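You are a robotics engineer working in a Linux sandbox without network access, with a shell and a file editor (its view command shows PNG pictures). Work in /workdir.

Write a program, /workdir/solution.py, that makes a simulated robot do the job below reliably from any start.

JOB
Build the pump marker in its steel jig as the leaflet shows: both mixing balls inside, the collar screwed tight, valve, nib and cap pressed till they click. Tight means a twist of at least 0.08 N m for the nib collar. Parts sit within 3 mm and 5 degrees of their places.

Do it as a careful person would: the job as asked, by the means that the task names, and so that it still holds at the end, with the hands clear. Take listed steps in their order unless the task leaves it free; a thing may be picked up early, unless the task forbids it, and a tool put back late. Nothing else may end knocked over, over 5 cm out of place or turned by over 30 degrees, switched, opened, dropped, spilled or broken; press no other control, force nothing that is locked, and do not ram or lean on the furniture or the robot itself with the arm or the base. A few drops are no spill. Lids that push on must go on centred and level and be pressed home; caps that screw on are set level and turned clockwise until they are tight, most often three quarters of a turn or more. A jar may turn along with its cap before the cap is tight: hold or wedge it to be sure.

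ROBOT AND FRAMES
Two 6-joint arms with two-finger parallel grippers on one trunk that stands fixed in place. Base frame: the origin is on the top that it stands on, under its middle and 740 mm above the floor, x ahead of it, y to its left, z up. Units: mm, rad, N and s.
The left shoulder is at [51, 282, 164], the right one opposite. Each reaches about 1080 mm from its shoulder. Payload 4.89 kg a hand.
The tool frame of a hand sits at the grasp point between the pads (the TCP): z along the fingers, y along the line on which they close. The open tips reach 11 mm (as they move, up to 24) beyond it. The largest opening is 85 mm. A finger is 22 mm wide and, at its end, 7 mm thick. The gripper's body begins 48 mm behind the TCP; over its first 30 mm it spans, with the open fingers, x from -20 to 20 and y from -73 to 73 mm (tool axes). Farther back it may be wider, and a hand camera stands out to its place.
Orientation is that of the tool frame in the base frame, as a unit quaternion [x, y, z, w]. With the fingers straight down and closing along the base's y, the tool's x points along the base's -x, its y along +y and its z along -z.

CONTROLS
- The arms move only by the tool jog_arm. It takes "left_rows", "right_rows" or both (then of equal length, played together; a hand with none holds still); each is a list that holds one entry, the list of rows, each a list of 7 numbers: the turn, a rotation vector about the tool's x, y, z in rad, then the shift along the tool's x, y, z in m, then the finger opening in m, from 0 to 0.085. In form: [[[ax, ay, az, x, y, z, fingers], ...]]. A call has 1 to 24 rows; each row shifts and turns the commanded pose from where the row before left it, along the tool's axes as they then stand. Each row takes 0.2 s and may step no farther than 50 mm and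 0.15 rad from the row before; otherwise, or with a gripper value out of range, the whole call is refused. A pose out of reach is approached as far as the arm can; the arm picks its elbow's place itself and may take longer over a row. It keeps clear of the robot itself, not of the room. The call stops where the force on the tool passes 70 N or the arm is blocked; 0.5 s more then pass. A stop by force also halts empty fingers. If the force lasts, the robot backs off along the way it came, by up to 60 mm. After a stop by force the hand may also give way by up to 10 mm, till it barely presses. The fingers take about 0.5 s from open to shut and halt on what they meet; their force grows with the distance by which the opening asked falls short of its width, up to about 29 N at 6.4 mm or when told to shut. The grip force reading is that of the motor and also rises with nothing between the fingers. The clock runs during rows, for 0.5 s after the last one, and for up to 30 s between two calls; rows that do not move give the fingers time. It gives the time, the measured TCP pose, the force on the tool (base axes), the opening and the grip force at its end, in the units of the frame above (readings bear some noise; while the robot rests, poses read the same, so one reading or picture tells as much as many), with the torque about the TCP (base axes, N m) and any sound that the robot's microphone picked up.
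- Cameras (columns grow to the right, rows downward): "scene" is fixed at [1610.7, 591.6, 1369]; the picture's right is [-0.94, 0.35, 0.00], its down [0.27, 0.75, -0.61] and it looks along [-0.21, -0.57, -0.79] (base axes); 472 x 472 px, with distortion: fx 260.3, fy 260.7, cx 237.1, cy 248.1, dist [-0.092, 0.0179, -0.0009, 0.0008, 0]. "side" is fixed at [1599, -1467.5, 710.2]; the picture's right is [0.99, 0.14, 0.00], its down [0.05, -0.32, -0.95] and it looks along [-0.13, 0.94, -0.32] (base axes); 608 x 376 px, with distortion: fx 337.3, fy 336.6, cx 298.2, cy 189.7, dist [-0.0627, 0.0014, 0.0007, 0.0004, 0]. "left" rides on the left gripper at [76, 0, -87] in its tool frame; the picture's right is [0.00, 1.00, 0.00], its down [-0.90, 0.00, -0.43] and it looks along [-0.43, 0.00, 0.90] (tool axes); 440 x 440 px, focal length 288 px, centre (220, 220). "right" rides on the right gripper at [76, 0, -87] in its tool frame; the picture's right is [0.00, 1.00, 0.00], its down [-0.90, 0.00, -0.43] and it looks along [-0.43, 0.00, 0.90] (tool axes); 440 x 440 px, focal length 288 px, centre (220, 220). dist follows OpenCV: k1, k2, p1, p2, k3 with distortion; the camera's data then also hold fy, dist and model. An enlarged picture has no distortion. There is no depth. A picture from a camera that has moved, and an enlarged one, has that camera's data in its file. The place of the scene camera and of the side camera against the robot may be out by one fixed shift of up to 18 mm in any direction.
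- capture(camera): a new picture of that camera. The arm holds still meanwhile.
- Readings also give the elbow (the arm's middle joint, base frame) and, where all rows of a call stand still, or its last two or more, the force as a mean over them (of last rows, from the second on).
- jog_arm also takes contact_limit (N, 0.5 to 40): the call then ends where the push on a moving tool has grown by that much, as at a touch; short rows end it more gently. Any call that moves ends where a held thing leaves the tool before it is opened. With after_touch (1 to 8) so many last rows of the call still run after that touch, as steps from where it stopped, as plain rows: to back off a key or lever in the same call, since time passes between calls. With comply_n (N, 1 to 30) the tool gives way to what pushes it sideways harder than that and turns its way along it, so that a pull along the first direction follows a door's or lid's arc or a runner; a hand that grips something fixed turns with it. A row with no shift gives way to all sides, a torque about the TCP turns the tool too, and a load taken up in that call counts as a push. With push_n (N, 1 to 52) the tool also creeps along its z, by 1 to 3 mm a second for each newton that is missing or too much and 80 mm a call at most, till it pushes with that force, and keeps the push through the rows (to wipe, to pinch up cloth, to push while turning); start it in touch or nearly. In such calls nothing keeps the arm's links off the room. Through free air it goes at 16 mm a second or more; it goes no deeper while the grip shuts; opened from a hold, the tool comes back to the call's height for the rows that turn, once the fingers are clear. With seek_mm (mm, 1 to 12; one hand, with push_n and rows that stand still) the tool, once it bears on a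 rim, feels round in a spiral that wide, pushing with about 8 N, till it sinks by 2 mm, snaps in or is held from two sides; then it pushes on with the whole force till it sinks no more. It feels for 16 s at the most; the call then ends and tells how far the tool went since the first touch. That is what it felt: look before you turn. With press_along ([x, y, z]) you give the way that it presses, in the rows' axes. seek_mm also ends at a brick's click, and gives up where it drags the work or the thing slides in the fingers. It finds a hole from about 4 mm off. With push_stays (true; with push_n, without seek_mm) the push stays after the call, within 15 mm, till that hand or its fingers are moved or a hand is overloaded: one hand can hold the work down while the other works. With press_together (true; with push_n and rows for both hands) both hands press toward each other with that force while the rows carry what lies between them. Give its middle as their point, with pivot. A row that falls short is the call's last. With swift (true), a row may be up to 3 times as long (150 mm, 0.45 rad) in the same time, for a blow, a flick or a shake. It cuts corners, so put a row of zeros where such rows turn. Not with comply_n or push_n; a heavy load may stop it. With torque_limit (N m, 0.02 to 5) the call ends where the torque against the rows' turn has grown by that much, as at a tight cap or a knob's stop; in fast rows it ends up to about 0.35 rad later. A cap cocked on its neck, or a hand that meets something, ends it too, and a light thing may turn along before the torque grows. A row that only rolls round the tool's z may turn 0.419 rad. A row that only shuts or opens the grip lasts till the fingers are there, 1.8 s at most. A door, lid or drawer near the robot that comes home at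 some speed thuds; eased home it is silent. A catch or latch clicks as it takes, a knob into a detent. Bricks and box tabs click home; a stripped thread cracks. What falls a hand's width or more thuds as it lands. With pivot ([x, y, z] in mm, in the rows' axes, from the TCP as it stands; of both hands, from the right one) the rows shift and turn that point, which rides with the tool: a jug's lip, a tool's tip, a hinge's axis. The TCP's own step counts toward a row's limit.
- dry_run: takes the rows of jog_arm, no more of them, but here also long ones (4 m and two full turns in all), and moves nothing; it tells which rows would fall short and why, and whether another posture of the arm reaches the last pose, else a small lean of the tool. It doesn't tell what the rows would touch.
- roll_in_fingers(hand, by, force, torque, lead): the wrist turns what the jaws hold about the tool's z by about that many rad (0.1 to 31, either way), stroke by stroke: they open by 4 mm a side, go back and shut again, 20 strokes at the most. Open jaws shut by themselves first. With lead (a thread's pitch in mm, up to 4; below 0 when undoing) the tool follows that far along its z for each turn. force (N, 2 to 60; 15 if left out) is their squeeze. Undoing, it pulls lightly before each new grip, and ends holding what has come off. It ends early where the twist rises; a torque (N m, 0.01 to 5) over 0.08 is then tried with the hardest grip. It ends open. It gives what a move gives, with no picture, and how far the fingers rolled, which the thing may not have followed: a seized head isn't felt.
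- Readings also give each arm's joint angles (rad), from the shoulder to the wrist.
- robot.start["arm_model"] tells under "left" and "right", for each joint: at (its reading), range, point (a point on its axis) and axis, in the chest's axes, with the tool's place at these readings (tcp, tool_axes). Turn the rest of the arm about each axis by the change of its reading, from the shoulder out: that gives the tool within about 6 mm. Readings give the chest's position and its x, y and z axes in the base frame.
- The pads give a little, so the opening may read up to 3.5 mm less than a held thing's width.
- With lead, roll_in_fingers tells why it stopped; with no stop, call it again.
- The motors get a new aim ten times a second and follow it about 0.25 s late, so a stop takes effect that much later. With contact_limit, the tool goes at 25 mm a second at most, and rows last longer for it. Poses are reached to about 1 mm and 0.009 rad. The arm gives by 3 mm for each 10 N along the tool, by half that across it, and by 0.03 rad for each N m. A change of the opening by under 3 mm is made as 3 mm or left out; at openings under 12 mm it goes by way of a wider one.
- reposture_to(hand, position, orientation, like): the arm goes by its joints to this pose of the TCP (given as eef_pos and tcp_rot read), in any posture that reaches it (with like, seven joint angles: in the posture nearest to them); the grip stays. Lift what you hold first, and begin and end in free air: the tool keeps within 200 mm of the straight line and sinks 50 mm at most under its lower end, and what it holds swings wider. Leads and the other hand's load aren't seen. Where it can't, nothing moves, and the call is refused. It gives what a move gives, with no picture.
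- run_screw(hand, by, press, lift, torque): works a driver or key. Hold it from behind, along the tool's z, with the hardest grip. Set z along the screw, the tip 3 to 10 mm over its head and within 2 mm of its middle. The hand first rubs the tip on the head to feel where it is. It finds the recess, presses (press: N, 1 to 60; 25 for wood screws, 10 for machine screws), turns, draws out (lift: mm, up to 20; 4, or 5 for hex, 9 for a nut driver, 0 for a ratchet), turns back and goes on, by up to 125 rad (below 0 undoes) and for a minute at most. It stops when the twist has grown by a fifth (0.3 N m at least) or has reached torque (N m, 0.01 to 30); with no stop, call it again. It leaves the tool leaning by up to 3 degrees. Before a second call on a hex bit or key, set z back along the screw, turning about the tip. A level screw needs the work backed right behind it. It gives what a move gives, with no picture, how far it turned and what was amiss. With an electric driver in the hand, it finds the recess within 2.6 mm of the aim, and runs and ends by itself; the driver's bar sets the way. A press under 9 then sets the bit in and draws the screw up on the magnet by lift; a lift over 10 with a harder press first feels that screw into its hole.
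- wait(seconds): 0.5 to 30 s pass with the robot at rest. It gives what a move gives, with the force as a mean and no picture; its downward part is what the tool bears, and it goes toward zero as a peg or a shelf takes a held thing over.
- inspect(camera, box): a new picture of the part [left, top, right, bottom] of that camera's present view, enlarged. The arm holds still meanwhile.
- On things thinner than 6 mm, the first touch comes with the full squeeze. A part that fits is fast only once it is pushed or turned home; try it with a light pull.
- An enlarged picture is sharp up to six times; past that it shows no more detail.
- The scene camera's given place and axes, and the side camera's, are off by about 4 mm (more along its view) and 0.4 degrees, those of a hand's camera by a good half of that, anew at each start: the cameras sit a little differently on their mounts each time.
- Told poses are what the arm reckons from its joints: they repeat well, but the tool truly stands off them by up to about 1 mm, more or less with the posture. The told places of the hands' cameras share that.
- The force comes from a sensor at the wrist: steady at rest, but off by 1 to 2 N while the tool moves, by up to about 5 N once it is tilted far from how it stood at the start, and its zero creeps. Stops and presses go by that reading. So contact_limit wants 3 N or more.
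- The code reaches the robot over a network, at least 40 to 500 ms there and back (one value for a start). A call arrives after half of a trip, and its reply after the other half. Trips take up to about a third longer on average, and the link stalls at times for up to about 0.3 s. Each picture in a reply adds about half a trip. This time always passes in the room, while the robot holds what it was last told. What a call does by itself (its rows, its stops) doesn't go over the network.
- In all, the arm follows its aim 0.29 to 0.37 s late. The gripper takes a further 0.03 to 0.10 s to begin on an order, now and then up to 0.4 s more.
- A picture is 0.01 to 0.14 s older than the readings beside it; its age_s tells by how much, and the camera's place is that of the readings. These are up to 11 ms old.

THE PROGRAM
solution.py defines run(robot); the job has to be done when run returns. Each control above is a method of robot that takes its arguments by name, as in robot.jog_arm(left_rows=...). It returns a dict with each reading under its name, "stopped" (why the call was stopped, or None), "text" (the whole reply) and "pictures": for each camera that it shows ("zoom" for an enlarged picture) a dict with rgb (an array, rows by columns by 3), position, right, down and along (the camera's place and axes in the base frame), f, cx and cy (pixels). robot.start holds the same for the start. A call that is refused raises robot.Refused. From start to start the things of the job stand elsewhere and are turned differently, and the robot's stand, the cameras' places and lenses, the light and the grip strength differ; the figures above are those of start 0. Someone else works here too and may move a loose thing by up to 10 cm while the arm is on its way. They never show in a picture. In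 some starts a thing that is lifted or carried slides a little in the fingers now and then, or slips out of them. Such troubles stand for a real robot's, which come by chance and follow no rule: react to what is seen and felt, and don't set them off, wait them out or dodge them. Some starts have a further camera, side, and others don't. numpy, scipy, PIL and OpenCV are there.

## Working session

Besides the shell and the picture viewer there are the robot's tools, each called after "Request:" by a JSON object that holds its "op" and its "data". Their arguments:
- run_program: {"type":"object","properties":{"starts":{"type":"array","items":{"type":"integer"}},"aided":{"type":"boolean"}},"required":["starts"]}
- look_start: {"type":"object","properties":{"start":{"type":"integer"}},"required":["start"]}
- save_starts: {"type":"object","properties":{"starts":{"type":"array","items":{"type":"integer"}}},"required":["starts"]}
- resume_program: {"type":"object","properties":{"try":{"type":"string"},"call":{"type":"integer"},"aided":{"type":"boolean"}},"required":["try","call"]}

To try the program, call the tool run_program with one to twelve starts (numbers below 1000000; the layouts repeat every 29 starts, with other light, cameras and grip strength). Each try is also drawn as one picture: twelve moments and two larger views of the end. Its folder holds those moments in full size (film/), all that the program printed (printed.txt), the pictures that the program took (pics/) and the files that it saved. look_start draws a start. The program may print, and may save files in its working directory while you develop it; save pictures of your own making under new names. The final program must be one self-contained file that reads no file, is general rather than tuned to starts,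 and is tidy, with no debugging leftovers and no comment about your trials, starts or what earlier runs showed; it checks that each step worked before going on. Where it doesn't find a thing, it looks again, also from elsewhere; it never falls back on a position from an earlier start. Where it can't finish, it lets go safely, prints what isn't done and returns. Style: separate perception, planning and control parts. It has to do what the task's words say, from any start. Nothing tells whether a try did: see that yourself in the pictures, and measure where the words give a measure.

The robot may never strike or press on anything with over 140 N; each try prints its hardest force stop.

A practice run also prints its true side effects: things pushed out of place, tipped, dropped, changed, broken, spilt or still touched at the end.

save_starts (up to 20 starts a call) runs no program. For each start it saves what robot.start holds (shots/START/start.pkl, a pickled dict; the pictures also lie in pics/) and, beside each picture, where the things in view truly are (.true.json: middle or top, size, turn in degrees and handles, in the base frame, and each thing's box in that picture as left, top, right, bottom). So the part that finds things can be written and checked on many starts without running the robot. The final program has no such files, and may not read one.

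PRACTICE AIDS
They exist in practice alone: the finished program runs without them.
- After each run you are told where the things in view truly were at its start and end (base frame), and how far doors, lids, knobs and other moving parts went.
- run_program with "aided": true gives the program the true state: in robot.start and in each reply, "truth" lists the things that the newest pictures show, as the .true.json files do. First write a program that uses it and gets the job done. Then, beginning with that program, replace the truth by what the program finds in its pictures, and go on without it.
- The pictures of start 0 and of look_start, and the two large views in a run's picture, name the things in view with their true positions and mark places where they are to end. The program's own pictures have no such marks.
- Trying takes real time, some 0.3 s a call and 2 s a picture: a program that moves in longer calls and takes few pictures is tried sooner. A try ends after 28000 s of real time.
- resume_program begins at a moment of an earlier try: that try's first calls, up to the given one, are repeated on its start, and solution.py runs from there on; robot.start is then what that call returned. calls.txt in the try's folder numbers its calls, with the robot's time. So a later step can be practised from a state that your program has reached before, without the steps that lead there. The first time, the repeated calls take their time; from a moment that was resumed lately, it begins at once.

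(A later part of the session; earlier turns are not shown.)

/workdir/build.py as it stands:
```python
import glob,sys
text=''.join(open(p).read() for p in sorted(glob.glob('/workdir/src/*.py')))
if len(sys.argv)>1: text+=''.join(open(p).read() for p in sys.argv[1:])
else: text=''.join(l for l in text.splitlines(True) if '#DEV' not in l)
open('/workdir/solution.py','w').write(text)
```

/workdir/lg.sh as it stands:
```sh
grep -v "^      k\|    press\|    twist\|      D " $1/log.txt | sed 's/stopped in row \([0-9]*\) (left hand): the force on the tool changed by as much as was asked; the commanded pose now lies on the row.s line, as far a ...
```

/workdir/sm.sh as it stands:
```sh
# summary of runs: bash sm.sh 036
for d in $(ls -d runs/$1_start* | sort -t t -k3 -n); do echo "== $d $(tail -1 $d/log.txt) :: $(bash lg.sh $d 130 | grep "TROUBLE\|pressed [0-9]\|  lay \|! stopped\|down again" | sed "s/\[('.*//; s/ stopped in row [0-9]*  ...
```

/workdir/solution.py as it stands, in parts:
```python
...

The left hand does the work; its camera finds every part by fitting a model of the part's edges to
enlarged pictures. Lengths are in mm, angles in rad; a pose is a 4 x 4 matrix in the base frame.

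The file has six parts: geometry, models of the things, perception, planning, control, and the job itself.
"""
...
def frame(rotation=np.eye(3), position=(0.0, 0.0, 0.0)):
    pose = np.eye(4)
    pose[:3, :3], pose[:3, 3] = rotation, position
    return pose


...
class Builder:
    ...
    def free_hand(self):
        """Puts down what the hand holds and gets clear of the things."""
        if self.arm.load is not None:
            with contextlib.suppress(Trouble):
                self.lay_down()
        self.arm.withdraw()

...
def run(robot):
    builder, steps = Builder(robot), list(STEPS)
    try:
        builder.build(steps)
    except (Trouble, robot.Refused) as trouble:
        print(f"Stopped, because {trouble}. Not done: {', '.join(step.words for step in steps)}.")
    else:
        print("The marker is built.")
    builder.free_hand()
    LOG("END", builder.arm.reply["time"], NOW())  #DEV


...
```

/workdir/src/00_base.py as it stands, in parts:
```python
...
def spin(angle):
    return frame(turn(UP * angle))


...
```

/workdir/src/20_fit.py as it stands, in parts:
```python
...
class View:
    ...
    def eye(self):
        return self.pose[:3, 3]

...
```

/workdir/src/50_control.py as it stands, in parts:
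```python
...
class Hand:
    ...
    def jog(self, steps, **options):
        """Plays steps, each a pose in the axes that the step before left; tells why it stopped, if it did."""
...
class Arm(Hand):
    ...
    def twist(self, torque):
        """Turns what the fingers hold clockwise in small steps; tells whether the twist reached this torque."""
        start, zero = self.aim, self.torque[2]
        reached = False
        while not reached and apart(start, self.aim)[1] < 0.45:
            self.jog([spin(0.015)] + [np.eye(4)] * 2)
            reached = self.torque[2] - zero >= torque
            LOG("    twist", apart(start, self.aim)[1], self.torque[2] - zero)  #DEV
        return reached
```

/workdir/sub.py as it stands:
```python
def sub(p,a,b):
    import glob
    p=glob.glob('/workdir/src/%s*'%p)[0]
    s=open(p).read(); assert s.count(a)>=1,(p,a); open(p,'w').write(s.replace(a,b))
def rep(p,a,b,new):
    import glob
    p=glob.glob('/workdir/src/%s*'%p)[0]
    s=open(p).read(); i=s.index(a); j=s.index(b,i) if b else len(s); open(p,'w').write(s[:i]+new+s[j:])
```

```bash
cd /workdir && cat src/45_grasp.py src/47_regrasp.py src/48_looks.py
```

```text
LEAST_GAP = 1.0
LEAST_PLAY = 7.0
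APPROACH = 90.0
LIFT = 60.0
CRAMPED_APPROACH = 22.0


@dataclass
class Goal:
    """Where a part is to come to rest, and from how far above that it may be let go."""
    pose: np.ndarray
    early: float = 0.0


@dataclass
class Move:
    """A pose of the tool at which it takes or leaves a part, and how far the fingers are open there.

    The hand comes in along its fingers and lifts the part straight up. Where it is cramped, it comes in from
    close by and leaves the same way.
    """
    pose: np.ndarray
    opening: float
    width: float
    cost: float = 0.0
    cramped: bool = False

    def way_in(self):
        return [self.pose @ shift(z=-back) for back in ((CRAMPED_APPROACH, 0) if self.cramped else (APPROACH, 25, 0))]

    def way_out(self):
        return self.way_in()[0] if self.cramped else raised(self.pose, LIFT)


def plan_lift(world, grasp, load, target):
    """Poses that lift a load and bring it toward the target low over the things, so that it could not fall far."""
    def room(pose):
        return world.room(pose, grasp.width, load=load)

    way = (target - carry(grasp.pose, load.mean(axis=0))) * [1, 1, 0]
    options = [(0.0, [grasp.way_out()])]
    for height in () if grasp.cramped else (25.0, 40.0, LIFT):
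        leave = raised(grasp.pose, height)
        level = list(itertools.takewhile(lambda pose: room(pose) > 15, [leave] + straight(leave, shift(*way) @ leave)))
        while level and min(room(raised(level[-1], up)) for up in (15, 45, 80, 120)) < 25:
            level.pop()
        if len(level) > 2:
            options.append((len(level) * (150 - height), [leave, level[-1]]))
    return max(options, key=lambda option: option[0])[1]


@functools.lru_cache(maxsize=None)
def grips_at(shape, slant):
    """Ways to hold a shape with the fingers closing along its y axis and pointing `slant` off its -z axis.

    Gives the tool's axes in the shape's frame and, for each of its holds, the width, the places of the TCP and
    what each costs: the longer and the farther inside the pads the line of contact is, the less.
    """
    along = np.array([-math.sin(slant), 0, -math.cos(slant)])
    axes = np.column_stack([np.cross([0, 1, 0], along), [0, 1, 0], along])
    step = max(1.0, shape.length / 24)
    tips = np.array([(x, 0.0, z) for x in range(-16, 10) for z in np.arange(-8, shape.length + 10, step)])

    def inside(points, pad_tips):
        local = (points[None] - pad_tips[:, None]) @ axes
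        return np.minimum.reduce([-local[..., 2], PAD_LENGTH + local[..., 2], PAD_HALF_WIDTH - np.abs(local[..., 0])])

    grips = []
    for low, high, radius in shape.holds:
        heights = np.arange(low + 0.25, high, 0.5)
        depth = inside(np.outer(heights, UP), tips)
        tips_here, depth = tips[depth.max(axis=1) > 2.2], depth[depth.max(axis=1) > 2.2]
        places = tips_here - shape.foot - along * tip_depth(2 * radius)
        skin = (shape.skin(10.0)[0][None] - places[:, None]) @ axes
        palm = BODY_BOXES[:1] + finger_boxes(2 * radius)[3::4]
        good = np.min([box_distance(skin, *box).min(axis=1) for box in palm], axis=0) > 4
        for bottom, top, wider, _ in shape.bands:
            if wider > radius + 0.1:
                half = math.sqrt(wider ** 2 - radius ** 2) + (6 if shape.six_sided else 0)
                good &= inside(box_points((-half, 0, bottom), (half, 0, top), 1.5), tips_here).max(axis=1) < -0.8
        touching = depth > 0.7
        middle = touching @ heights / touching.sum(axis=1)
        off_centre = np.abs((np.outer(middle, UP) - tips_here) @ axes[:, 0])
        costs = (-0.12 * np.minimum(0.5 * touching.sum(axis=1), 16) - 0.5 * np.minimum(depth.max(axis=1), 5)
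                 + 0.01 * np.abs(middle - shape.length / 2) + 0.03 * off_centre)
        grips.append((2 * radius, places[good], costs[good]))
    return axes, grips


@functools.lru_cache(maxsize=None)
def fingertip_points(width):
    """A few points on the fingertips (tool frame), both shut on this width and opened just enough to let go."""
    points = []
    for opening in (width, width + LEAST_PLAY):
        tip = tip_depth(opening)
        points += [(x, side * (opening / 2 + out), tip - back) for side in (-1, 1) for out in (0, 7)
                   for x, back in ((-11, 0), (-5.5, 0), (0, 0), (5.5, 0), (11, 0), (-11, 7), (11, 7))]
    return np.array(points)


def fingertip_gaps(world, axes, places, width, ignore=()):
    """The gap round the fingertips for many places of the TCP at once."""
    return world.distance(places[:, None] + fingertip_points(width) @ axes.T, ignore).min(axis=1)


def awkwardness(world, pose):
    """What a pose of the tool costs for its tilt and the arm's posture; None where the arm can't take it."""
    joints = joints_for(pose)
    if joints is None or world.arm_room(joints) < ARM_GAP:
        return None
    return (0.8 * angle_between(pose[:3, 2], -UP) ** 2 + 6 * pose[2, 1] ** 2 + 1.5 * math.cos(joints[4]) ** 2
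            + 0.1 * abs(joints[5]) + 0.5 * max(-pose[2, 0], 0) + 4 * world.brushes_leaflet(pose))


def widest_opening(world, poses, width, ignore=()):
    """The widest useful opening that leaves room at all of these poses, or None."""
    def room(opening):
        return min(world.room(pose, opening, ignore) for pose in poses)

    least = room(width + LEAST_PLAY)
    if least < LEAST_GAP:
        return None
    return next((width + play for play in (18, 12) if room(width + play) >= min(least, 4) - 0.2), width + LEAST_PLAY)


def plan_release(world, shape, held, width, goals, ignore=(), extra_cost=lambda pose: 0.0):
    """The handiest Move that leaves a held part (its pose in the tool's frame) at one of the goals, or None."""
    spins = (np.arange(6) * math.pi / 3 if shape.six_sided
             else np.arange(24) * math.pi / 12 - bearing(inverse(held)[:3, 1]))
    options = [(cost + extra_cost(pose), pose, goal.early)
               for goal in goals for angle in spins for pose in [goal.pose @ spin(angle) @ inverse(held)]
               if pose[2, 2] < 0.2 for cost in [awkwardness(world, pose)] if cost is not None]
    for cost, pose, early in sorted(options, key=lambda option: option[0])[:8]:
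        for height in np.arange(0, early + 0.1, 1.0):
            at = raised(pose, height)
            if world.room(at, width, ignore) >= LEAST_GAP:
                ways = [at, raised(at, 15), raised(at, 45), at @ shift(z=-20), at @ shift(z=-50)]
                opening = widest_opening(world, ways, width, ignore)
                if opening is not None:
                    return Move(at, opening, width, cost)
    return None


def release_costs(world, part, goals, axes, places, width):
    """For each place of the TCP on the part, the least cost of leaving it at a goal; infinite if there is no room."""
    costs = np.full(len(places), np.inf)
    for goal, angle in itertools.product(goals, (0, math.pi)):
        end = goal.pose @ spin(angle)
        turned = end[:3, :3] @ axes
        for height in np.linspace(goal.early, 0, 4) if turned[2, 2] < 0.1 else ():
            gaps = fingertip_gaps(world, turned, carry(raised(end, height), places), width, [part])
            cost = 0.3 * height + 0.8 * angle_between(turned[:, 2], -UP) ** 2 + 0.3 * np.maximum(3 - gaps, 0)
            costs = np.where(gaps >= LEAST_GAP + 0.3, np.minimum(costs, cost), costs)
    return costs


def grasps_across(world, part, goals):
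    """Yields (cost, kind, tool pose, width) for the best few grasps by the part's walls from each direction."""
    uppermost = bearing(part.pose[2, :3]) if abs(part.axis[2]) < 0.99 else 0.0
    for slant in np.radians(np.arange(0, 181, 15)):
        axes, grips = grips_at(part.shape, slant)
        for width, places, costs in grips:
            costs = costs + release_costs(world, part, goals, axes, places, width)
            places, costs = places[np.isfinite(costs)], costs[np.isfinite(costs)]
            for angle in uppermost + np.arange(24) * math.pi / 12 if len(places) else ():
                start = part.pose @ spin(angle)
                turned = start[:3, :3] @ axes
                if turned[2, 2] > -0.45 or abs(turned[2, 1]) > 0.55:
                    continue
                gaps = fingertip_gaps(world, turned, carry(start, places), width, [part])
                total = np.where(gaps >= LEAST_GAP + 0.3, costs + 0.4 * np.maximum(2.5 - gaps, 0), np.inf)
                for k in [k for k in np.argsort(total)[:3] if np.isfinite(total[k])]:
                    for camera_under in (False, True):
                        pose = frame(turned, carry(start, places[k])) @ spin(math.pi * camera_under)
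                        extra = awkwardness(world, pose)
                        if extra is not None:
                            view = 0.8 * math.sin(slant) * camera_under
                            yield total[k] + extra + view, (slant, camera_under, width), pose, width


def grasps_lengthwise(world, part, goals):
    """Yields (cost, kind, tool pose, width) for grasps of a short, lying part by its two ends."""
    shape = part.shape
    if shape is BALL or shape.length > 60 or abs(part.axis[2]) > 0.55:
        return
    down = unit(np.cross(part.axis, np.cross(part.axis, UP)))
    for lean, side, depth, aside in itertools.product((0, -0.3, 0.3), (1, -1), (5.5, 4, 2.5), (0, -3, 3, -6, 6)):
        along, across = turn(part.axis * lean) @ down, side * part.axis
        pose = frame(np.column_stack([np.cross(across, along), across, along]), part.position)
        pose = pose @ shift(aside, 0, depth - tip_depth(shape.length))
        extra = awkwardness(world, pose)
        if extra is not None:
            yield extra + 0.2 * abs(aside) - 0.4 * depth, (lean, side), pose, shape.length


def grasps_askew(world, part, goals):
    """Yields (cost, kind, tool pose, width) for pinches of a cornered part by whichever of its sides are free."""
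    skin = carry(part.pose, part.shape.skin(1.5)[0])
    for step, lean, roll in itertools.product(range(24), (0, -0.35, 0.35), (0, -0.25, 0.25)):
        yaw = step * math.pi / 12
        middle = downward(part.position, bearing(part.axis) + yaw) @ frame(turn([roll, lean, 0]))
        x, y, z = carry(inverse(middle), skin).T
        extra = awkwardness(world, middle @ shift(z=-20))
        for depth, aside in itertools.product((5, 2), (0, -4, 4, -8, 8)) if extra is not None else ():
            pinched = y[(np.abs(x - aside) < PAD_HALF_WIDTH) & (z < depth)]
            width = round(np.ptp(pinched))
            if width + LEAST_PLAY < 85:
                pose = middle @ shift(aside, (pinched.min() + pinched.max()) / 2, depth - tip_depth(width))
                skew = abs(math.sin(2 * yaw))
                yield extra + 3 * skew + 0.2 * abs(aside) - 0.4 * depth, (step, lean, roll), pose, width


def plan_grasp(world, part, goals, cramped=False, grasps=grasps_across):
    """The best Move that takes the part so that it can be left at one of the goals, or None."""
    found, tried = [], collections.Counter()
    for cost, kind, pose, width in sorted(((cost + world.failures_near(pose), kind, pose, width)
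                                           for cost, kind, pose, width in grasps(world, part, goals)),
                                          key=lambda option: option[0]):
        if len(found) >= 20 or any(cost > move.cost for move in found):
            break
        if tried[kind] >= 4 or world.room(pose, width, [part]) < LEAST_GAP:
            continue
        move = Move(pose, width, width, cost, cramped)
        coming = [between(pose, move.way_in()[0], share) for share in (0, 0.1, 0.22, 0.45, 0.7, 1)]
        going = [between(pose, move.way_out(), share) for share in (0.17, 0.5, 1)]
        move.opening = widest_opening(world, coming, width)
        if move.opening is None or min(world.room(at, width, [part]) for at in going) < LEAST_GAP:
            continue
        if cramped and plan_route(world, OVER_THE_BENCH, coming[-1], move.opening) is None:
            continue
        release = plan_release(world, part.shape, inverse(pose) @ part.pose, width, goals, [part])
        tried[kind] += 1
        if release is not None:
            aside = world.room(raised(pose, 5), width + LEAST_PLAY, [part])
            move.cost += release.cost - 0.8 * angle_between(release.pose[:3, 2], -UP) ** 2 + 0.3 * max(6 - aside, 0)
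            found.append(move)
    return min(found, key=lambda move: move.cost, default=None)


def teeters(part, board):
    """Whether a part lies so near the board's edge that it may roll off, and far, once the board is stirred."""
    if part.shape not in (NIB, CAP) or abs(part.axis[2]) > 0.1 or part.position[2] < part.shape.radius + BOARD_TOP / 2:
        return False
    rolled = part.position + np.outer((-7, 7), np.cross(part.axis, UP))
    return not ground_level(board, rolled).all()


def free_spots(world):
    """Two level places on or round the board, the roomier first."""
    board = world.one(BOARD)
    x, y = np.meshgrid(np.arange(-60, 106, 15.0), np.arange(-240, 181, 15.0))
    spots = np.c_[x.ravel(), y.ravel(), np.zeros(x.size)] + board.position
    spots[:, 2] = ground_level(board, spots)
    corner = BOARD.corners[2, :2]
    room = 1.3 * np.abs(box_distance(carry(inverse(board.pose), spots)[:, :2], -corner, corner))
    for thing in world.things:
        if thing is not board:
            tall = thing.shape is LEAFLET or thing.position[2] > 45
            room = np.minimum(room, thing.distance(spots + 10 * UP) * (0.55 if tall else 1))
    room = np.minimum(room, 85) - 0.06 * np.linalg.norm(spots - board.position - [20, -20, 0], axis=1)
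    room -= [30 * world.brushes_leaflet(downward(spot + [0, 30, 0])) for spot in spots]
    first, *others = spots[np.argsort(-room)]
    return first, next(spot for spot in others if np.linalg.norm(spot - first) > 60)


def rests_at(shape, spot, tilts):
    """Goals that put a shape down at this spot at these tilts, pointing in various directions."""
    return [Goal(frame(rotation, spot - UP * (shape.skin(1.5)[0] @ rotation.T)[:, 2].min()), 2.0)
            for tilt in tilts for towards in np.radians([0, -90, 180, 90, -45, -135, 45, 135])
            for rotation in [tipped(tilt, towards)]]


def plan_regrasp(world, part, goals, cramped=False):
    """A grasp and a place to lay the part down, from where it can best be taken to the goals; None if there is none."""
    shape, without_it = part.shape, world.without(part)
    lying = [tilt for tilt in shape.rests if math.sin(tilt) > 0.5]
    spots = free_spots(without_it)
    handy = (rest for spot in spots for rest in rests_at(shape, spot, lying[:1])
             if plan_grasp(without_it, Thing(shape, rest.pose), goals) is not None)
    kinds = [grasps for grasps in (grasps_across, grasps_lengthwise)
             if plan_grasp(world, part, [Goal(part.pose, 2.0)], cramped, grasps) is not None]
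    for rest in itertools.chain(handy, rests_at(shape, spots[0], lying[::-1])) if kinds else ():
        for grasps in kinds:
            grasp = plan_grasp(world, part, [rest], cramped, grasps)
            if grasp is not None:
                return grasp, rest
    return None


def plan_rescue(world, part):
    """A rough pinch on a cornered part and a place in the open to leave it much as it lies; None if there is none."""
    for cramped, spot in itertools.product((False, True), free_spots(world.without(part))):
        rest = max(rests_at(part.shape, spot, part.shape.rests), key=lambda rest: rest.pose[:3, 2] @ part.axis)
        grasp = plan_grasp(world, part, [rest], cramped, grasps_askew)
        if grasp is not None:
            return grasp, rest
    return None


def plan_fetch(world, part, goal):
    """How to take a part to the goal: a grasp, and where to lay it down first if need be. None if there is no way."""
    for room in (world, world.giving_way(2.5, part), world.giving_way(7.0, part)):
        for cramped in (False, True):
            grasp = plan_grasp(room, part, [goal], cramped)
            if grasp is not None:
                return grasp, None
            regrasp = None if part.shape is BALL else plan_regrasp(room, part, [goal], cramped)
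            if regrasp is not None:
                return regrasp
        rescue = plan_rescue(room, part)
        if rescue is not None:
            return rescue
    return None


def plan_set_down(world, load, width):
    """A Move that puts a held part down somewhere free: as it can rest, or else as it hangs with the fingers down."""
    spots = free_spots(world)
    for spot, early in itertools.product(spots, (2.0, 12.0)):
        goals = [replace(goal, early=early) for goal in rests_at(load.shape, spot, load.shape.rests)]
        release = plan_release(world, load.shape, load.pose, width, goals)
        if release is not None:
            return release
    lowest = max(carry(load.pose, load.shape.coarse_skin)[:, 2].max(), tip_depth(width) + 3)
    return Move(downward(spots[0] + UP * lowest), width + 12, width)


def close_views(world, thing, slants):
    """Poses of the tool from which the camera sees a thing closely, one for each slant if there is room.

    Slants count from the vertical, along the thing's axis, one way or the other by their sign.
    """
    ahead = bearing(thing.axis) if abs(thing.axis[2]) < 0.95 else math.pi / 2
    itself, poses = world.stack if thing in world.stack else [thing], []
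    for slant in slants:
        options = []
        for yaw, farther in itertools.product(np.arange(-11, 13) * math.pi / 12, (0, 90)):
            pose = viewpoint(thing.position, 230 + thing.shape.reach + farther, yaw, abs(slant))
            cost = awkwardness(world, pose)
            if cost is not None:
                aside = abs(wrap(yaw - ahead - math.pi * (slant < 0))) if slant else 0.0
                options.append((0.3 * cost + aside + farther / 150, pose))
        for _, pose in sorted(options, key=lambda option: option[0]):
            line = np.linspace(thing.position, carry(pose, CAMERA_MOUNT[:3, 3]), 40)[3:]
            if world.distance(line, itself).min() > 4 and world.room(pose, 85) > 15:
                poses.append(pose)
                break
    return poses


def blindness(world, pose, load, width):
    """What a pose of the tool costs because the two cameras then make out the foot of its load badly."""
    near, far = (carry(hand, CAMERA_MOUNT[:3, 3]) for hand in (pose, world.one(OTHER_HAND).pose))
    part = Thing(load.shape, pose @ load.pose)
    skin = carry(part.pose, part.shape.coarse_skin)
    low = skin[skin[:, 2] < part.foot[2] + 12]
    limbs = balls_along(posture(joints_for(pose))[1])
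    hidden = [hand_hides(pose, width, far - gap * UP, points) | limbs_hide(*limbs, far - gap * UP, points)
              for points, gap in itertools.product((low, low - 25 * UP), (25, 55))]
    return 4 * np.mean(hidden) + 2 * max(abs(unit(near - part.foot) @ unit(far - part.foot)) - 0.6, 0)


def upright_pose(world, tips, opening):
    """A pose of the tool with its fingers straight down and their tips at this point."""
    for yaw in (-0.7, 0.0, -1.4, 0.7):
        pose = downward(tips + UP * tip_depth(opening), yaw)
        if world.room(pose, opening, world.stack) > 10:
            return pose
    return None


HALVES = [(0, 10, 230, 240), (210, 10, 440, 240)]
SURVEY_ROUNDS = [
    [(downward((x, y, 350)), HALVES) for x, y in ((430, 230), (600, 230), (600, -20), (430, -20))]
    + [(downward((480, -30, 380), 0.05 - math.pi), [None])],
    [(downward((430, y, 400), yaw), HALVES) for yaw, y in ((-1.57, -20), (-1.57, 230), (1.57, 230))],
    [(viewpoint(np.array([x, y, 0.0]), 480, yaw, slant), HALVES) for x, y, yaw, slant in (
        (560, 500, 1.7, 0.6), (300, 450, 2.2, 0.65), (330, 100, 2.8, 0.5), (330, -200, -2.2, 0.5),
        (600, -300, -1.4, 0.6))],
]
```

```bash
cd /workdir && python3 - <<'E'
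from sub import *
sub('00','''The left hand does the work; its camera finds every part by fitting a model of the part's edges to
enlarged pictures. Lengths are in mm, angles in rad; a pose is a 4 x 4 matrix in the base frame.
''','''The left hand does the work; its camera finds every part by fitting a model of the part's edges to
enlarged pictures. The right hand only holds its camera on the jig, as a second eye for lining the parts up.
Lengths are in mm, angles in rad; a pose is a 4 x 4 matrix in the base frame.
''')
sub('60','''        print("The marker is built.")
    builder.free_hand()
''','''        print("The marker is built.")
    finally:
        builder.free_hand()
''')
E
python3 build.py && python3 lint.py 1; cp solution.py bak/solution_073_final.py; python3 build.py devhooks.py && cp -r src bak/src_073; df -h /workdir | tail -1
```

```text
once: []
unused in grasps_lengthwise {'goals'}
unused in grasps_askew {'goals'}
unused in edges {'eye'}
undefined set()
2455 lines; long: 0
/dev/vda        252G   11G   71G  13% /
```

Request:
{"op": "run_program", "data": {"starts": [336,337,338,339,340,341,342,343,344,345,346,347]}}

```text
start 336: the program ran to its end; ended at 820 s after 381 calls; force stops 0; side effects: none; picture: runs/073_start336/film.png
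truly, at the start (base frame, mm): steel marker jig middle [391.0, -99.0, 15.0], turned -129.0 degrees; marker barrel middle [528.0, 90.0, 58.0], turned 162.0 degrees; mixing ball middle [453.0, 156.0, 14.0], turned -159.0 degrees; mixing ball middle [477.0, 128.0, 14.0], turned 125.0 degrees; pump valve middle [382.0, 153.0, 19.0], turned -62.0 degrees; nib collar middle [478.0, 75.0, 23.0], turned 66.0 degrees; felt nib middle [377.0, 230.0, 16.0], turned 25.0 degrees; pump marker cap middle [425.0, 206.0, 24.0], turned 71.0 degrees; marker parts board middle [451.0, 141.0, 8.0], turned 98.0 degrees; pump marker leaflet middle [193.0, -79.0, 133.0], turned 93.0 degrees
truly, at the end (base frame, mm): steel marker jig middle [391.0, -99.0, 15.0], turned -129.0 degrees; marker barrel middle [391.0, -99.0, 56.0], turned 109.0 degrees; mixing ball middle [392.0, -94.0, 22.0], turned -121.0 degrees; pump valve middle [391.0, -99.0, 104.0], turned -134.0 degrees; nib collar middle [391.0, -99.0, 114.0], turned 95.0 degrees; pump marker cap middle [391.0, -99.0, 135.0], turned 80.0 degrees; pump marker leaflet middle [193.0, -79.0, 133.0], turned 93.0 degrees; marker parts board middle [451.0, 141.0, 8.0], turned 98.0 degrees
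The marker is built.

start 337: the program ran to its end; ended at 702 s after 337 calls; force stops 0; side effects: none; picture: runs/073_start337/film.png
truly, at the start (base frame, mm): steel marker jig middle [566.0, -129.0, 15.0], turned -24.0 degrees; marker barrel middle [551.0, 308.0, 14.0], turned 1.0 degrees; mixing ball middle [546.0, 167.0, 14.0], turned 36.0 degrees; mixing ball middle [622.0, 76.0, 6.0], turned 124.0 degrees; pump valve middle [451.0, 42.0, 11.0], turned 127.0 degrees; nib collar middle [560.0, 47.0, 23.0], turned -90.0 degrees; felt nib middle [467.0, 256.0, 8.0], turned 94.0 degrees; pump marker cap middle [416.0, 164.0, 16.0], turned -163.0 degrees; marker parts board middle [540.0, 135.0, 8.0], turned 90.0 degrees; pump marker leaflet middle [291.0, -35.0, 133.0], turned 87.0 degrees
truly, at the end (base frame, mm): steel marker jig middle [566.0, -129.0, 15.0], turned -24.0 degrees; marker barrel middle [566.0, -129.0, 56.0], turned -86.0 degrees; mixing ball middle [568.0, -124.0, 22.0], turned -91.0 degrees; mixing ball middle [564.0, -134.0, 16.0], turned -11.0 degrees; pump valve middle [566.0, -129.0, 104.0], turned 26.0 degrees; nib collar middle [566.0, -129.0, 114.0], turned 48.0 degrees; felt nib middle [566.0, -129.0, 137.0], turned 175.0 degrees; pump marker cap middle [566.0, -129.0, 135.0], turned 176.0 degrees; pump marker leaflet middle [291.0, -35.0, 133.0], turned 87.0 degrees; marker parts board middle [540.0, 135.0, 8.0], turned 90.0 degrees
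The marker is built.

start 338: the program ran to its end; ended at 654 s after 331 calls; force stops 0; side effects: none; picture: runs/073_start338/film.png
truly, at the start (base frame, mm): steel marker jig middle [430.0, -45.0, 15.0], turned 76.0 degrees; marker barrel middle [427.0, 89.0, 58.0], turned -138.0 degrees; mixing ball middle [577.0, 233.0, 6.0], turned -9.0 degrees; mixing ball middle [523.0, 125.0, 14.0], turned -170.0 degrees; pump valve middle [490.0, 130.0, 19.0], turned 92.0 degrees; nib collar middle [334.0, 294.0, 15.0], turned -6.0 degrees; felt nib middle [493.0, 318.0, 8.0], turned -84.0 degrees; pump marker cap middle [555.0, 120.0, 24.0], turned -178.0 degrees; marker parts board middle [490.0, 185.0, 8.0], turned 90.0 degrees; pump marker leaflet middle [252.0, -27.0, 133.0], turned 90.0 degrees
truly, at the end (base frame, mm): steel marker jig middle [430.0, -45.0, 15.0], turned 76.0 degrees; marker barrel middle [430.0, -45.0, 56.0], turned -166.0 degrees; mixing ball middle [435.0, -44.0, 24.0], turned -68.0 degrees; mixing ball middle [426.0, -46.0, 16.0], turned 109.0 degrees; pump valve middle [430.0, -45.0, 104.0], turned 1.0 degrees; nib collar middle [430.0, -45.0, 114.0], turned 2.0 degrees; felt nib middle [430.0, -45.0, 137.0], turned -70.0 degrees; pump marker cap middle [430.0, -45.0, 135.0], turned -1.0 degrees; pump marker leaflet middle [252.0, -27.0, 133.0], turned 90.0 degrees; marker parts board middle [490.0, 185.0, 8.0], turned 90.0 degrees
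The marker is built.

start 339: the program ran to its end; ended at 830 s after 359 calls; force stops 0; side effects: none; picture: runs/073_start339/film.png
truly, at the start (base frame, mm): steel marker jig middle [383.0, -110.0, 15.0], turned 65.0 degrees; marker barrel middle [441.0, 72.0, 58.0], turned -116.0 degrees; mixing ball middle [506.0, 193.0, 14.0], turned 85.0 degrees; pump valve middle [461.0, 171.0, 19.0], turned -82.0 degrees; nib collar middle [393.0, 199.0, 23.0], turned -30.0 degrees; pump marker cap middle [359.0, 54.0, 20.0], turned 134.0 degrees; marker parts board middle [451.0, 128.0, 8.0], turned 89.0 degrees; pump marker leaflet middle [193.0, -54.0, 133.0], turned 92.0 degrees
truly, at the end (base frame, mm): steel marker jig middle [383.0, -110.0, 15.0], turned 63.0 degrees; marker barrel middle [383.0, -110.0, 56.0], turned -118.0 degrees; pump valve middle [383.0, -110.0, 104.0], turned -141.0 degrees; nib collar middle [383.0, -110.0, 114.0], turned 95.0 degrees; felt nib middle [383.0, -110.0, 137.0], turned -172.0 degrees; pump marker cap middle [383.0, -110.0, 135.0], turned 91.0 degrees; pump marker leaflet middle [193.0, -54.0, 133.0], turned 92.0 degrees; marker parts board middle [451.0, 128.0, 8.0], turned 89.0 degrees
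The marker is built.

start 340: the program ran to its end; ended at 690 s after 328 calls; force stops 0; side effects: none; picture: runs/073_start340/film.png
truly, at the start (base frame, mm): steel marker jig middle [534.0, -42.0, 15.0], turned 165.0 degrees; marker barrel middle [562.0, 63.0, 58.0], turned -104.0 degrees; mixing ball middle [621.0, 178.0, 6.0], turned 156.0 degrees; mixing ball middle [451.0, 226.0, 6.0], turned 52.0 degrees; pump valve middle [542.0, 121.0, 19.0], turned 67.0 degrees; nib collar middle [547.0, 209.0, 23.0], turned -132.0 degrees; felt nib middle [459.0, 75.0, 14.0], turned -180.0 degrees; pump marker cap middle [496.0, 229.0, 24.0], turned 5.0 degrees; marker parts board middle [540.0, 135.0, 8.0], turned 90.0 degrees; pump marker leaflet middle [305.0, -11.0, 133.0], turned 88.0 degrees
truly, at the end (base frame, mm): steel marker jig middle [534.0, -42.0, 15.0], turned 165.0 degrees; marker barrel middle [534.0, -42.0, 56.0], turned -135.0 degrees; mixing ball middle [530.0, -45.0, 24.0], turned 92.0 degrees; mixing ball middle [536.0, -38.0, 16.0], turned -58.0 degrees; pump valve middle [534.0, -42.0, 104.0], turned -40.0 degrees; nib collar middle [534.0, -42.0, 114.0], turned 58.0 degrees; felt nib middle [534.0, -42.0, 137.0], turned 74.0 degrees; pump marker cap middle [534.0, -42.0, 135.0], turned 45.0 degrees; pump marker leaflet middle [305.0, -11.0, 133.0], turned 88.0 degrees; marker parts board middle [540.0, 135.0, 8.0], turned 90.0 degrees
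The marker is built.

start 341: the program ran to its end; ended at 793 s after 396 calls; force stops 0; side effects: none; picture: runs/073_start341/film.png
truly, at the start (base frame, mm): steel marker jig middle [475.0, 27.0, 15.0], turned -89.0 degrees; marker barrel middle [342.0, 36.0, 14.0], turned 63.0 degrees; mixing ball middle [524.0, 211.0, 6.0], turned -119.0 degrees; pump valve middle [369.0, 216.0, 19.0], turned -99.0 degrees; nib collar middle [447.0, 172.0, 23.0], turned -66.0 degrees; felt nib middle [403.0, 262.0, 16.0], turned -176.0 degrees; pump marker cap middle [536.0, 295.0, 16.0], turned 31.0 degrees; pump marker leaflet middle [193.0, -32.0, 133.0], turned 86.0 degrees; marker parts board middle [440.0, 185.0, 8.0], turned 90.0 degrees
truly, at the end (base frame, mm): steel marker jig middle [475.0, 27.0, 15.0], turned -89.0 degrees; marker barrel middle [475.0, 27.0, 56.0], turned -149.0 degrees; pump valve middle [475.0, 27.0, 104.0], turned -173.0 degrees; nib collar middle [475.0, 27.0, 114.0], turned 80.0 degrees; felt nib middle [475.0, 27.0, 137.0], turned 5.0 degrees; pump marker cap middle [475.0, 27.0, 135.0], turned 53.0 degrees; marker parts board middle [440.0, 185.0, 8.0], turned 90.0 degrees; pump marker leaflet middle [193.0, -32.0, 133.0], turned 86.0 degrees
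The marker is built.

start 342: the program ran to its end; ended at 736 s after 332 calls; force stops 0; side effects: none; picture: runs/073_start342/film.png
truly, at the start (base frame, mm): steel marker jig middle [395.0, -19.0, 15.0], turned 86.0 degrees; marker barrel middle [443.0, 252.0, 58.0], turned -11.0 degrees; mixing ball middle [515.0, 370.0, 6.0], turned 26.0 degrees; mixing ball middle [601.0, 175.0, 6.0], turned -93.0 degrees; pump valve middle [355.0, 142.0, 11.0], turned -91.0 degrees; nib collar middle [460.0, 182.0, 23.0], turned -93.0 degrees; felt nib middle [483.0, 295.0, 13.0], turned 77.0 degrees; pump marker cap middle [367.0, 260.0, 24.0], turned 172.0 degrees; pump marker leaflet middle [215.0, 7.0, 133.0], turned 89.0 degrees; marker parts board middle [440.0, 185.0, 8.0], turned 90.0 degrees; first print browser page middle [187.0, 692.0, 553.0], turned to -44.0 degrees (shut -55.0, open 55.0)
truly, at the end (base frame, mm): steel marker jig middle [395.0, -19.0, 15.0], turned 86.0 degrees; marker barrel middle [395.0, -19.0, 56.0], turned -36.0 degrees; mixing ball middle [390.0, -18.0, 22.0], turned -80.0 degrees; pump valve middle [395.0, -19.0, 104.0], turned -141.0 degrees; nib collar middle [395.0, -19.0, 114.0], turned 84.0 degrees; felt nib middle [395.0, -19.0, 137.0], turned 41.0 degrees; pump marker cap middle [395.0, -19.0, 135.0], turned 50.0 degrees; pump marker leaflet middle [215.0, 7.0, 133.0], turned 89.0 degrees; marker parts board middle [440.0, 185.0, 8.0], turned 90.0 degrees
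truly, parts that move: first print browser page turns from -55 (shut) to 55 (open) degrees: -44 at the start, -44 to -44 on the way, -44 at the end
The marker is built.

start 343: the program ran to its end; ended at 883 s after 349 calls; force stops 0; side effects: none; picture: runs/073_start343/film.png
truly, at the start (base frame, mm): steel marker jig middle [443.0, 1.0, 15.0], turned -152.0 degrees; marker barrel middle [371.0, 171.0, 58.0], turned 1.0 degrees; mixing ball middle [351.0, 274.0, 6.0], turned -138.0 degrees; mixing ball middle [526.0, 318.0, 6.0], turned 172.0 degrees; pump valve middle [428.0, 348.0, 11.0], turned 4.0 degrees; nib collar middle [491.0, 196.0, 23.0], turned 88.0 degrees; felt nib middle [527.0, 265.0, 8.0], turned -91.0 degrees; pump marker cap middle [404.0, 289.0, 24.0], turned 16.0 degrees; marker parts board middle [440.0, 235.0, 8.0], turned 90.0 degrees; pump marker leaflet middle [194.0, 41.0, 133.0], turned 88.0 degrees
truly, at the end (base frame, mm): steel marker jig middle [443.0, 1.0, 15.0], turned -152.0 degrees; marker barrel middle [443.0, 1.0, 56.0], turned -33.0 degrees; mixing ball middle [446.0, 5.0, 23.0], turned 62.0 degrees; nib collar middle [443.0, 1.0, 114.0], turned 177.0 degrees; felt nib middle [443.0, 1.0, 137.0], turned 64.0 degrees; pump marker cap middle [443.0, 1.0, 135.0], turned 59.0 degrees; pump marker leaflet middle [194.0, 41.0, 133.0], turned 88.0 degrees; marker parts board middle [440.0, 235.0, 8.0], turned 90.0 degrees
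The marker is built.

start 344: the program ran to its end; ended at 902 s after 406 calls; force stops 0; side effects: none; picture: runs/073_start344/film.png
truly, at the start (base frame, mm): steel marker jig middle [484.0, -115.0, 15.0], turned -151.0 degrees; marker barrel middle [473.0, -16.0, 14.0], turned -3.0 degrees; mixing ball middle [577.0, 247.0, 6.0], turned 84.0 degrees; mixing ball middle [617.0, 242.0, 6.0], turned -109.0 degrees; pump valve middle [594.0, 86.0, 19.0], turned -161.0 degrees; nib collar middle [531.0, 73.0, 23.0], turned -153.0 degrees; felt nib middle [547.0, 157.0, 16.0], turned -27.0 degrees; pump marker cap middle [513.0, 228.0, 23.0], turned -45.0 degrees; marker parts board middle [540.0, 135.0, 8.0], turned 90.0 degrees; pump marker leaflet middle [297.0, -24.0, 133.0], turned 90.0 degrees
truly, at the end (base frame, mm): steel marker jig middle [484.0, -115.0, 15.0], turned -152.0 degrees; marker barrel middle [484.0, -115.0, 56.0], turned -94.0 degrees; pump valve middle [484.0, -115.0, 104.0], turned -71.0 degrees; nib collar middle [484.0, -115.0, 114.0], turned 67.0 degrees; felt nib middle [484.0, -115.0, 137.0], turned 55.0 degrees; pump marker cap middle [484.0, -115.0, 135.0], turned 58.0 degrees; pump marker leaflet middle [297.0, -24.0, 133.0], turned 90.0 degrees; marker parts board middle [540.0, 135.0, 8.0], turned 90.0 degrees
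The marker is built.

start 345: the program ran to its end; ended at 661 s after 329 calls; force stops 0; side effects: none; picture: runs/073_start345/film.png
truly, at the start (base frame, mm): steel marker jig middle [518.0, -62.0, 15.0], turned 76.0 degrees; marker barrel middle [467.0, 196.0, 58.0], turned 76.0 degrees; mixing ball middle [489.0, 102.0, 14.0], turned -14.0 degrees; mixing ball middle [492.0, 272.0, 14.0], turned -149.0 degrees; pump valve middle [404.0, 193.0, 11.0], turned 12.0 degrees; nib collar middle [575.0, 131.0, 19.0], turned -5.0 degrees; felt nib middle [548.0, 196.0, 16.0], turned 121.0 degrees; pump marker cap middle [427.0, 147.0, 24.0], turned -43.0 degrees; marker parts board middle [490.0, 185.0, 8.0], turned 90.0 degrees; pump marker leaflet middle [241.0, 5.0, 133.0], turned 88.0 degrees
truly, at the end (base frame, mm): steel marker jig middle [518.0, -62.0, 15.0], turned 76.0 degrees; marker barrel middle [518.0, -62.0, 56.0], turned 14.0 degrees; mixing ball middle [519.0, -67.0, 16.0], turned -134.0 degrees; mixing ball middle [517.0, -57.0, 22.0], turned 128.0 degrees; pump valve middle [518.0, -62.0, 104.0], turned -79.0 degrees; nib collar middle [518.0, -62.0, 114.0], turned 45.0 degrees; felt nib middle [518.0, -62.0, 137.0], turned 57.0 degrees; pump marker cap middle [518.0, -62.0, 135.0], turned 50.0 degrees; pump marker leaflet middle [241.0, 5.0, 133.0], turned 88.0 degrees; marker parts board middle [490.0, 185.0, 8.0], turned 90.0 degrees
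The marker is built.

start 346: the program ran to its end; ended at 789 s after 352 calls; force stops 0; side effects: none; picture: runs/073_start346/film.png
truly, at the start (base frame, mm): steel marker jig middle [495.0, -71.0, 15.0], turned -133.0 degrees; marker barrel middle [510.0, 198.0, 58.0], turned 22.0 degrees; mixing ball middle [406.0, 96.0, 6.0], turned 85.0 degrees; mixing ball middle [606.0, 216.0, 6.0], turned 128.0 degrees; pump valve middle [598.0, 136.0, 19.0], turned 89.0 degrees; nib collar middle [451.0, 173.0, 21.0], turned -177.0 degrees; felt nib middle [563.0, 311.0, 8.0], turned 47.0 degrees; pump marker cap middle [455.0, 335.0, 16.0], turned -83.0 degrees; marker parts board middle [528.0, 165.0, 8.0], turned 96.0 degrees; pump marker leaflet middle [305.0, -16.0, 133.0], turned 91.0 degrees
truly, at the end (base frame, mm): steel marker jig middle [495.0, -71.0, 15.0], turned -133.0 degrees; marker barrel middle [495.0, -71.0, 56.0], turned -15.0 degrees; pump valve middle [495.0, -71.0, 104.0], turned -17.0 degrees; nib collar middle [495.0, -71.0, 114.0], turned 60.0 degrees; pump marker cap middle [495.0, -71.0, 135.0], turned -85.0 degrees; pump marker leaflet middle [305.0, -16.0, 133.0], turned 91.0 degrees; marker parts board middle [528.0, 165.0, 8.0], turned 96.0 degrees
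The marker is built.

start 347: the program ran to its end; ended at 935 s after 428 calls; force stops 0; side effects: none; picture: runs/073_start347/film.png
truly, at the start (base frame, mm): steel marker jig middle [384.0, -82.0, 15.0], turned -155.0 degrees; marker barrel middle [323.0, 77.0, 34.0], turned -73.0 degrees; mixing ball middle [506.0, 285.0, 14.0], turned -19.0 degrees; pump valve middle [455.0, 103.0, 19.0], turned 58.0 degrees; nib collar middle [401.0, 201.0, 23.0], turned -137.0 degrees; felt nib middle [455.0, 142.0, 16.0], turned -125.0 degrees; pump marker cap middle [400.0, 250.0, 32.0], turned 90.0 degrees; marker parts board middle [440.0, 185.0, 8.0], turned 90.0 degrees
truly, at the end (base frame, mm): steel marker jig middle [384.0, -82.0, 15.0], turned -155.0 degrees; marker barrel middle [384.0, -82.0, 56.0], turned 23.0 degrees; nib collar middle [384.0, -82.0, 114.0], turned 48.0 degrees; felt nib middle [384.0, -82.0, 137.0], turned 53.0 degrees; pump marker cap middle [384.0, -82.0, 135.0], turned 32.0 degrees; pump marker leaflet middle [198.0, -3.0, 133.0], turned 89.0 degrees; marker parts board middle [440.0, 185.0, 8.0], turned 90.0 degrees
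The marker is built.
```

```bash
cd /workdir && bash sm.sh 073 260; grep -c "far turn" runs/07[23]_start*/log.txt | grep -v ":0"; grep -h "  ball " runs/073_start*/log.txt | sort | uniq -c; for d in runs/073_start*; do grep "twist" $d/log.txt | tail -1; done | tr '\n' ';'
```

```text
== runs/073_start336 END 820.0 1074 :: lay|TROUBLE the hand met something on its way to the ball |P92.57 snap 15.7|P120.03 snap 18.0|P110.01 snap 16.1|
== runs/073_start337 END 701.9 971 :: lay|P93.21 snap 14.9|P120.37 snap 17.3|P110.18 snap 17.7|
== runs/073_start338 END 653.5 899 :: P93.36 snap 24.9|P120.95 snap 19.1|P110.55 snap 22.2|
== runs/073_start339 END 830.2 1098 :: P92.38 snap 22.7|    ! the held thing left the tool|TROUBLE the collar slipped out of the fingers |P120.35 snap 17.9|again 112.04|P110.18 snap 15.2|
== runs/073_start340 END 689.7 951 :: P92.79 snap 15.2|P120.41 snap 19.5|P110.01 snap 27.8|
== runs/073_start341 END 792.6 1061 :: again 6.28|P93.62 snap 10.5|    ! the held thing left the tool|TROUBLE the collar slipped out of the fingers |lay|P120.9 snap 17.3|again 112.2|P110.56 snap 27.9|
== runs/073_start342 END 735.9 961 :: lay|P93.36 snap 12.1|P120.58 snap 18.4|P110.38 snap 16.2|
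== runs/073_start343 END 882.5 1124 :: P92.51 snap 20.7|lay|P120.13 snap 18.0|again 112.0|P109.53 snap 20.9|
== runs/073_start344 END 901.5 1159 ::     ! the held thing left the tool|TROUBLE the ball slipped out of the fingers |    ! the held thing left the tool|TROUBLE the valve slipped out of the fingers |P92.77 snap 20.3|P120.0 snap 17.7|P110.21 snap 19.4|
== runs/073_start345 END 660.8 924 :: P91.9 snap 19.6|P119.45 snap 18.7|P108.87 snap 19.5|
== runs/073_start346 END 789.2 1034 :: again 6.1|P93.0 snap 14.5|    ! the held thing left the tool|TROUBLE the collar slipped out of the fingers |P120.41 snap 17.4|P109.86 snap 21.3|
== runs/073_start347 END 935.2 1117 :: TROUBLE the ball sits badly in the fingers |lay|P93.17 snap 17.3|P120.27 snap 17.9|TROUBLE the cap is no longer where it was |again 111.77|P110.05 snap 15.7|
      1   ball  1
      8   ball  2
     11   ball heard: thud 1
      4   ball heard: thud 2
    twist 0.08 0.39;    twist 0.09 0.19;    twist 0.08 0.29;    twist 0.09 0.22;    twist 0.09 0.16;    twist 0.09 0.2;    twist 0.07 0.17;    twist 0.09 0.19;    twist 0.06 0.21;    twist 0.1 0.31;    twist 0.11 0.32;    twist 0.08 0.24;
```

```bash
cd /workdir && grep -l -i "crack" runs/*/log.txt | head; grep -h -o "heard: [a-z ]*" runs/0[5-7]*/log.txt | sort | uniq -c; for s in 336 339 345 346; do grep "twist\|rolled" runs/073_start$s/log.txt | tr '\n' ';' | tr -s ' '; echo; done; for s in 336 347; do echo == $s; bash lg.sh runs/073_start$s 200 | grep -v "fit \|others" | grep -B7 -A6 "TROUBLE" | grep -v survey | head -34; done
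```

```text
    203 heard: snap
    203 heard: snap 
    106 heard: thud
     93 heard: thud 
 rolled 6.0 False [391.06, -98.34, 142.52] [0.1, 0.8, 0.2] [-0.12, 0.03, 0.0]; rolled 6.0 False [390.26, -98.94, 140.02] [0.2, 0.1, 0.8] [0.0, 0.04, 0.02]; ! the twist at the wrist rose to the torque asked for [] [390.46, -98.94, 139.72] [0.4, 0.7, 0.6] 34.3; rolled 0.42 True [390.46, -98.94, 139.72] [0.4, 0.7, 0.6] [-0.11, 0.06, 0.0]; twist 0.02 0.01; twist 0.03 0.02; twist 0.05 0.02; twist 0.06 0.11; twist 0.08 0.39;
 rolled 6.0 False [383.63, -108.74, 142.58] [-1.2, 0.9, -0.3] [-0.15, -0.17, 0.0]; rolled 6.0 False [383.83, -108.84, 139.58] [0.5, 0.5, 0.5] [-0.08, 0.07, 0.03]; ! the twist at the wrist rose to the torque asked for [] [383.83, -108.74, 139.78] [0.1, 0.5, 0.2] 34.4; rolled 0.35 True [383.83, -108.74, 139.78] [0.1, 0.5, 0.2] [-0.08, 0.02, 0.0]; twist 0.01 -0.03; twist 0.03 -0.02; twist 0.05 -0.01; twist 0.06 -0.03; twist 0.08 -0.02; twist 0.09 0.22;
 rolled 6.0 False [517.54, -61.7, 142.82] [-0.7, 0.0, 0.8] [0.01, -0.09, 0.0]; rolled 6.0 False [517.34, -60.3, 139.92] [-0.7, 0.0, 0.0] [0.0, -0.09, 0.01]; ! the twist at the wrist rose to the torque asked for [] [517.34, -60.2, 139.72] [-1.0, -0.7, 0.0] 34.8; rolled 0.31 True [517.34, -60.2, 139.72] [-1.0, -0.7, 0.0] [0.1, -0.14, 0.0]; twist 0.02 0.0; twist 0.03 0.0; twist 0.05 0.01; twist 0.06 0.0; twist 0.08 -0.02; twist 0.09 0.12; twist 0.1 0.31;
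 rolled 6.0 False [494.66, -71.65, 142.82] [0.3, 0.4, -0.1] [-0.06, 0.04, -0.01]; rolled 6.0 False [494.46, -71.25, 140.42] [0.4, 1.0, 0.0] [-0.15, 0.06, 0.0]; ! the twist at the wrist rose to the torque asked for [] [494.46, -70.95, 140.32] [0.7, 0.9, 0.9] 34.4; rolled 0.31 True [494.46, -70.95, 140.32] [0.7, 0.9, 0.9] [-0.14, 0.11, 0.0]; twist 0.02 0.0; twist 0.03 0.01; twist 0.05 0.01; twist 0.06 0.0; twist 0.08 0.12; twist 0.09 0.14; twist 0.11 0.32;
== 336
  ball heard: thud 1
STEP second ball in the barrel 267.7 366
 close ball 3 [451.31, 154.3, 14.0] -> [452.88, 156.84, 13.75] [-0.0, -0.0, 1.0] 0.59 0.59
  take ball [452.88, 156.84, 35.0] [0.0, 0.0, -1.0] [-0.97, 0.26, 0.0] 12.0 30.0 False
   track [0.08, -0.07, 0.0] 0.62 0.59
   track [-0.01, -0.13, 0.0] 0.7 0.59
    ! touch [] [452.93, 156.35, 47.77] [-0.2, 0.0, 0.3] 30.5
TROUBLE the hand met something on its way to the ball 
 close ball 3 [452.26, 154.5, 14.0] -> [453.04, 157.04, 13.91] [-0.0, -0.0, 1.0] 0.61 0.61
  take ball [450.62, 155.64, 37.18] [-0.22, -0.13, -0.97] [-0.84, -0.48, 0.26] 12.0 30.0 False
   track [0.05, 0.08, 0.0] 0.42 0.61
   track [-0.16, -0.21, 0.0] 0.61 0.61
   track [0.26, 0.13, 0.0] 0.91 0.61
== 347
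 close ball 3 [187.21, 230.85, 6.0] -> [190.56, 232.01, 6.08] [-0.0, 0.0, 1.0] 0.53 0.53
  take ball [196.9, 238.35, 26.97] [-0.5, -0.5, -0.71] [-0.5, -0.5, 0.71] 12.0 24.0 True
   track [0.29, -0.36, 0.0] 0.53 0.53
   track [-0.0, -0.3, 0.0] 0.82 0.53
  lift [[208.0, 249.0, 43.0]]
  watch [-0.08, -0.17, -0.86] 0.08 0.4
   line [-1.2, 3.15] 147.77 [0.42, -0.64] 
TROUBLE the ball sits badly in the fingers 
  lay [534.88, 21.36, 26.55] [-0.69, -0.19, -0.7]
  watch [-1.39, 0.71, -4.1] 0.36 0.37
 close ball 3 [529.36, 20.02, 7.59] -> [529.03, 20.08, 5.91] [-0.0, -0.0, 1.0] 0.59 0.59
  take ball [529.03, 20.08, 27.0] [0.0, 0.0, -1.0] [-0.87, 0.5, 0.0] 12.0 30.0 False
   track [-0.07, -0.06, 0.0] 0.71 0.59
   track [-0.22, 0.22, 0.0] 0.72 0.59
--
    ! None ['heard: snap'] [383.21, -82.85, 176.23] [-0.4, -0.7, 14.6] 0.0
  pressed 120.27 120.8 heard: snap 17.9
STEP cap pressed on 776.5 943
 close cap 3 [399.18, 249.98, 32.01] -> [399.19, 249.96, 32.14] [0.0, 0.0, 1.0] 0.69 0.3
  take cap [400.23, 249.97, 42.5] [-0.26, -0.0, -0.97] [-0.97, 0.0, 0.26] 30.8 48.8 False
   track [-0.01, -0.23, 0.0] 0.76 0.69
   track [0.07, 0.37, 0.0] 0.03 0.69
TROUBLE the cap is no longer where it was 
 close cap 3 [444.25, 183.13, 32.03] -> [444.09, 183.01, 32.04] [0.0, -0.0, 1.0] 0.71 0.31
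  take cap [445.07, 182.73, 42.48] [-0.25, 0.07, -0.97] [-0.93, 0.25, 0.26] 30.8 48.8 False
   track [-0.03, -0.24, 0.0] 0.77 0.71
   track [-0.44, -0.01, 0.0] 0.66 0.71
   track [0.13, -0.17, 0.0] 0.66 0.71
```

```bash
cd /workdir && python3 - <<'E'
from sub import *
sub('50','self.jog([spin(0.015)] + [np.eye(4)] * 2)','self.jog([spin(0.006)] + [np.eye(4)] * 2)')
E
python3 build.py devhooks.py && cp -r src bak/src_074
```

```text
(no output)
```

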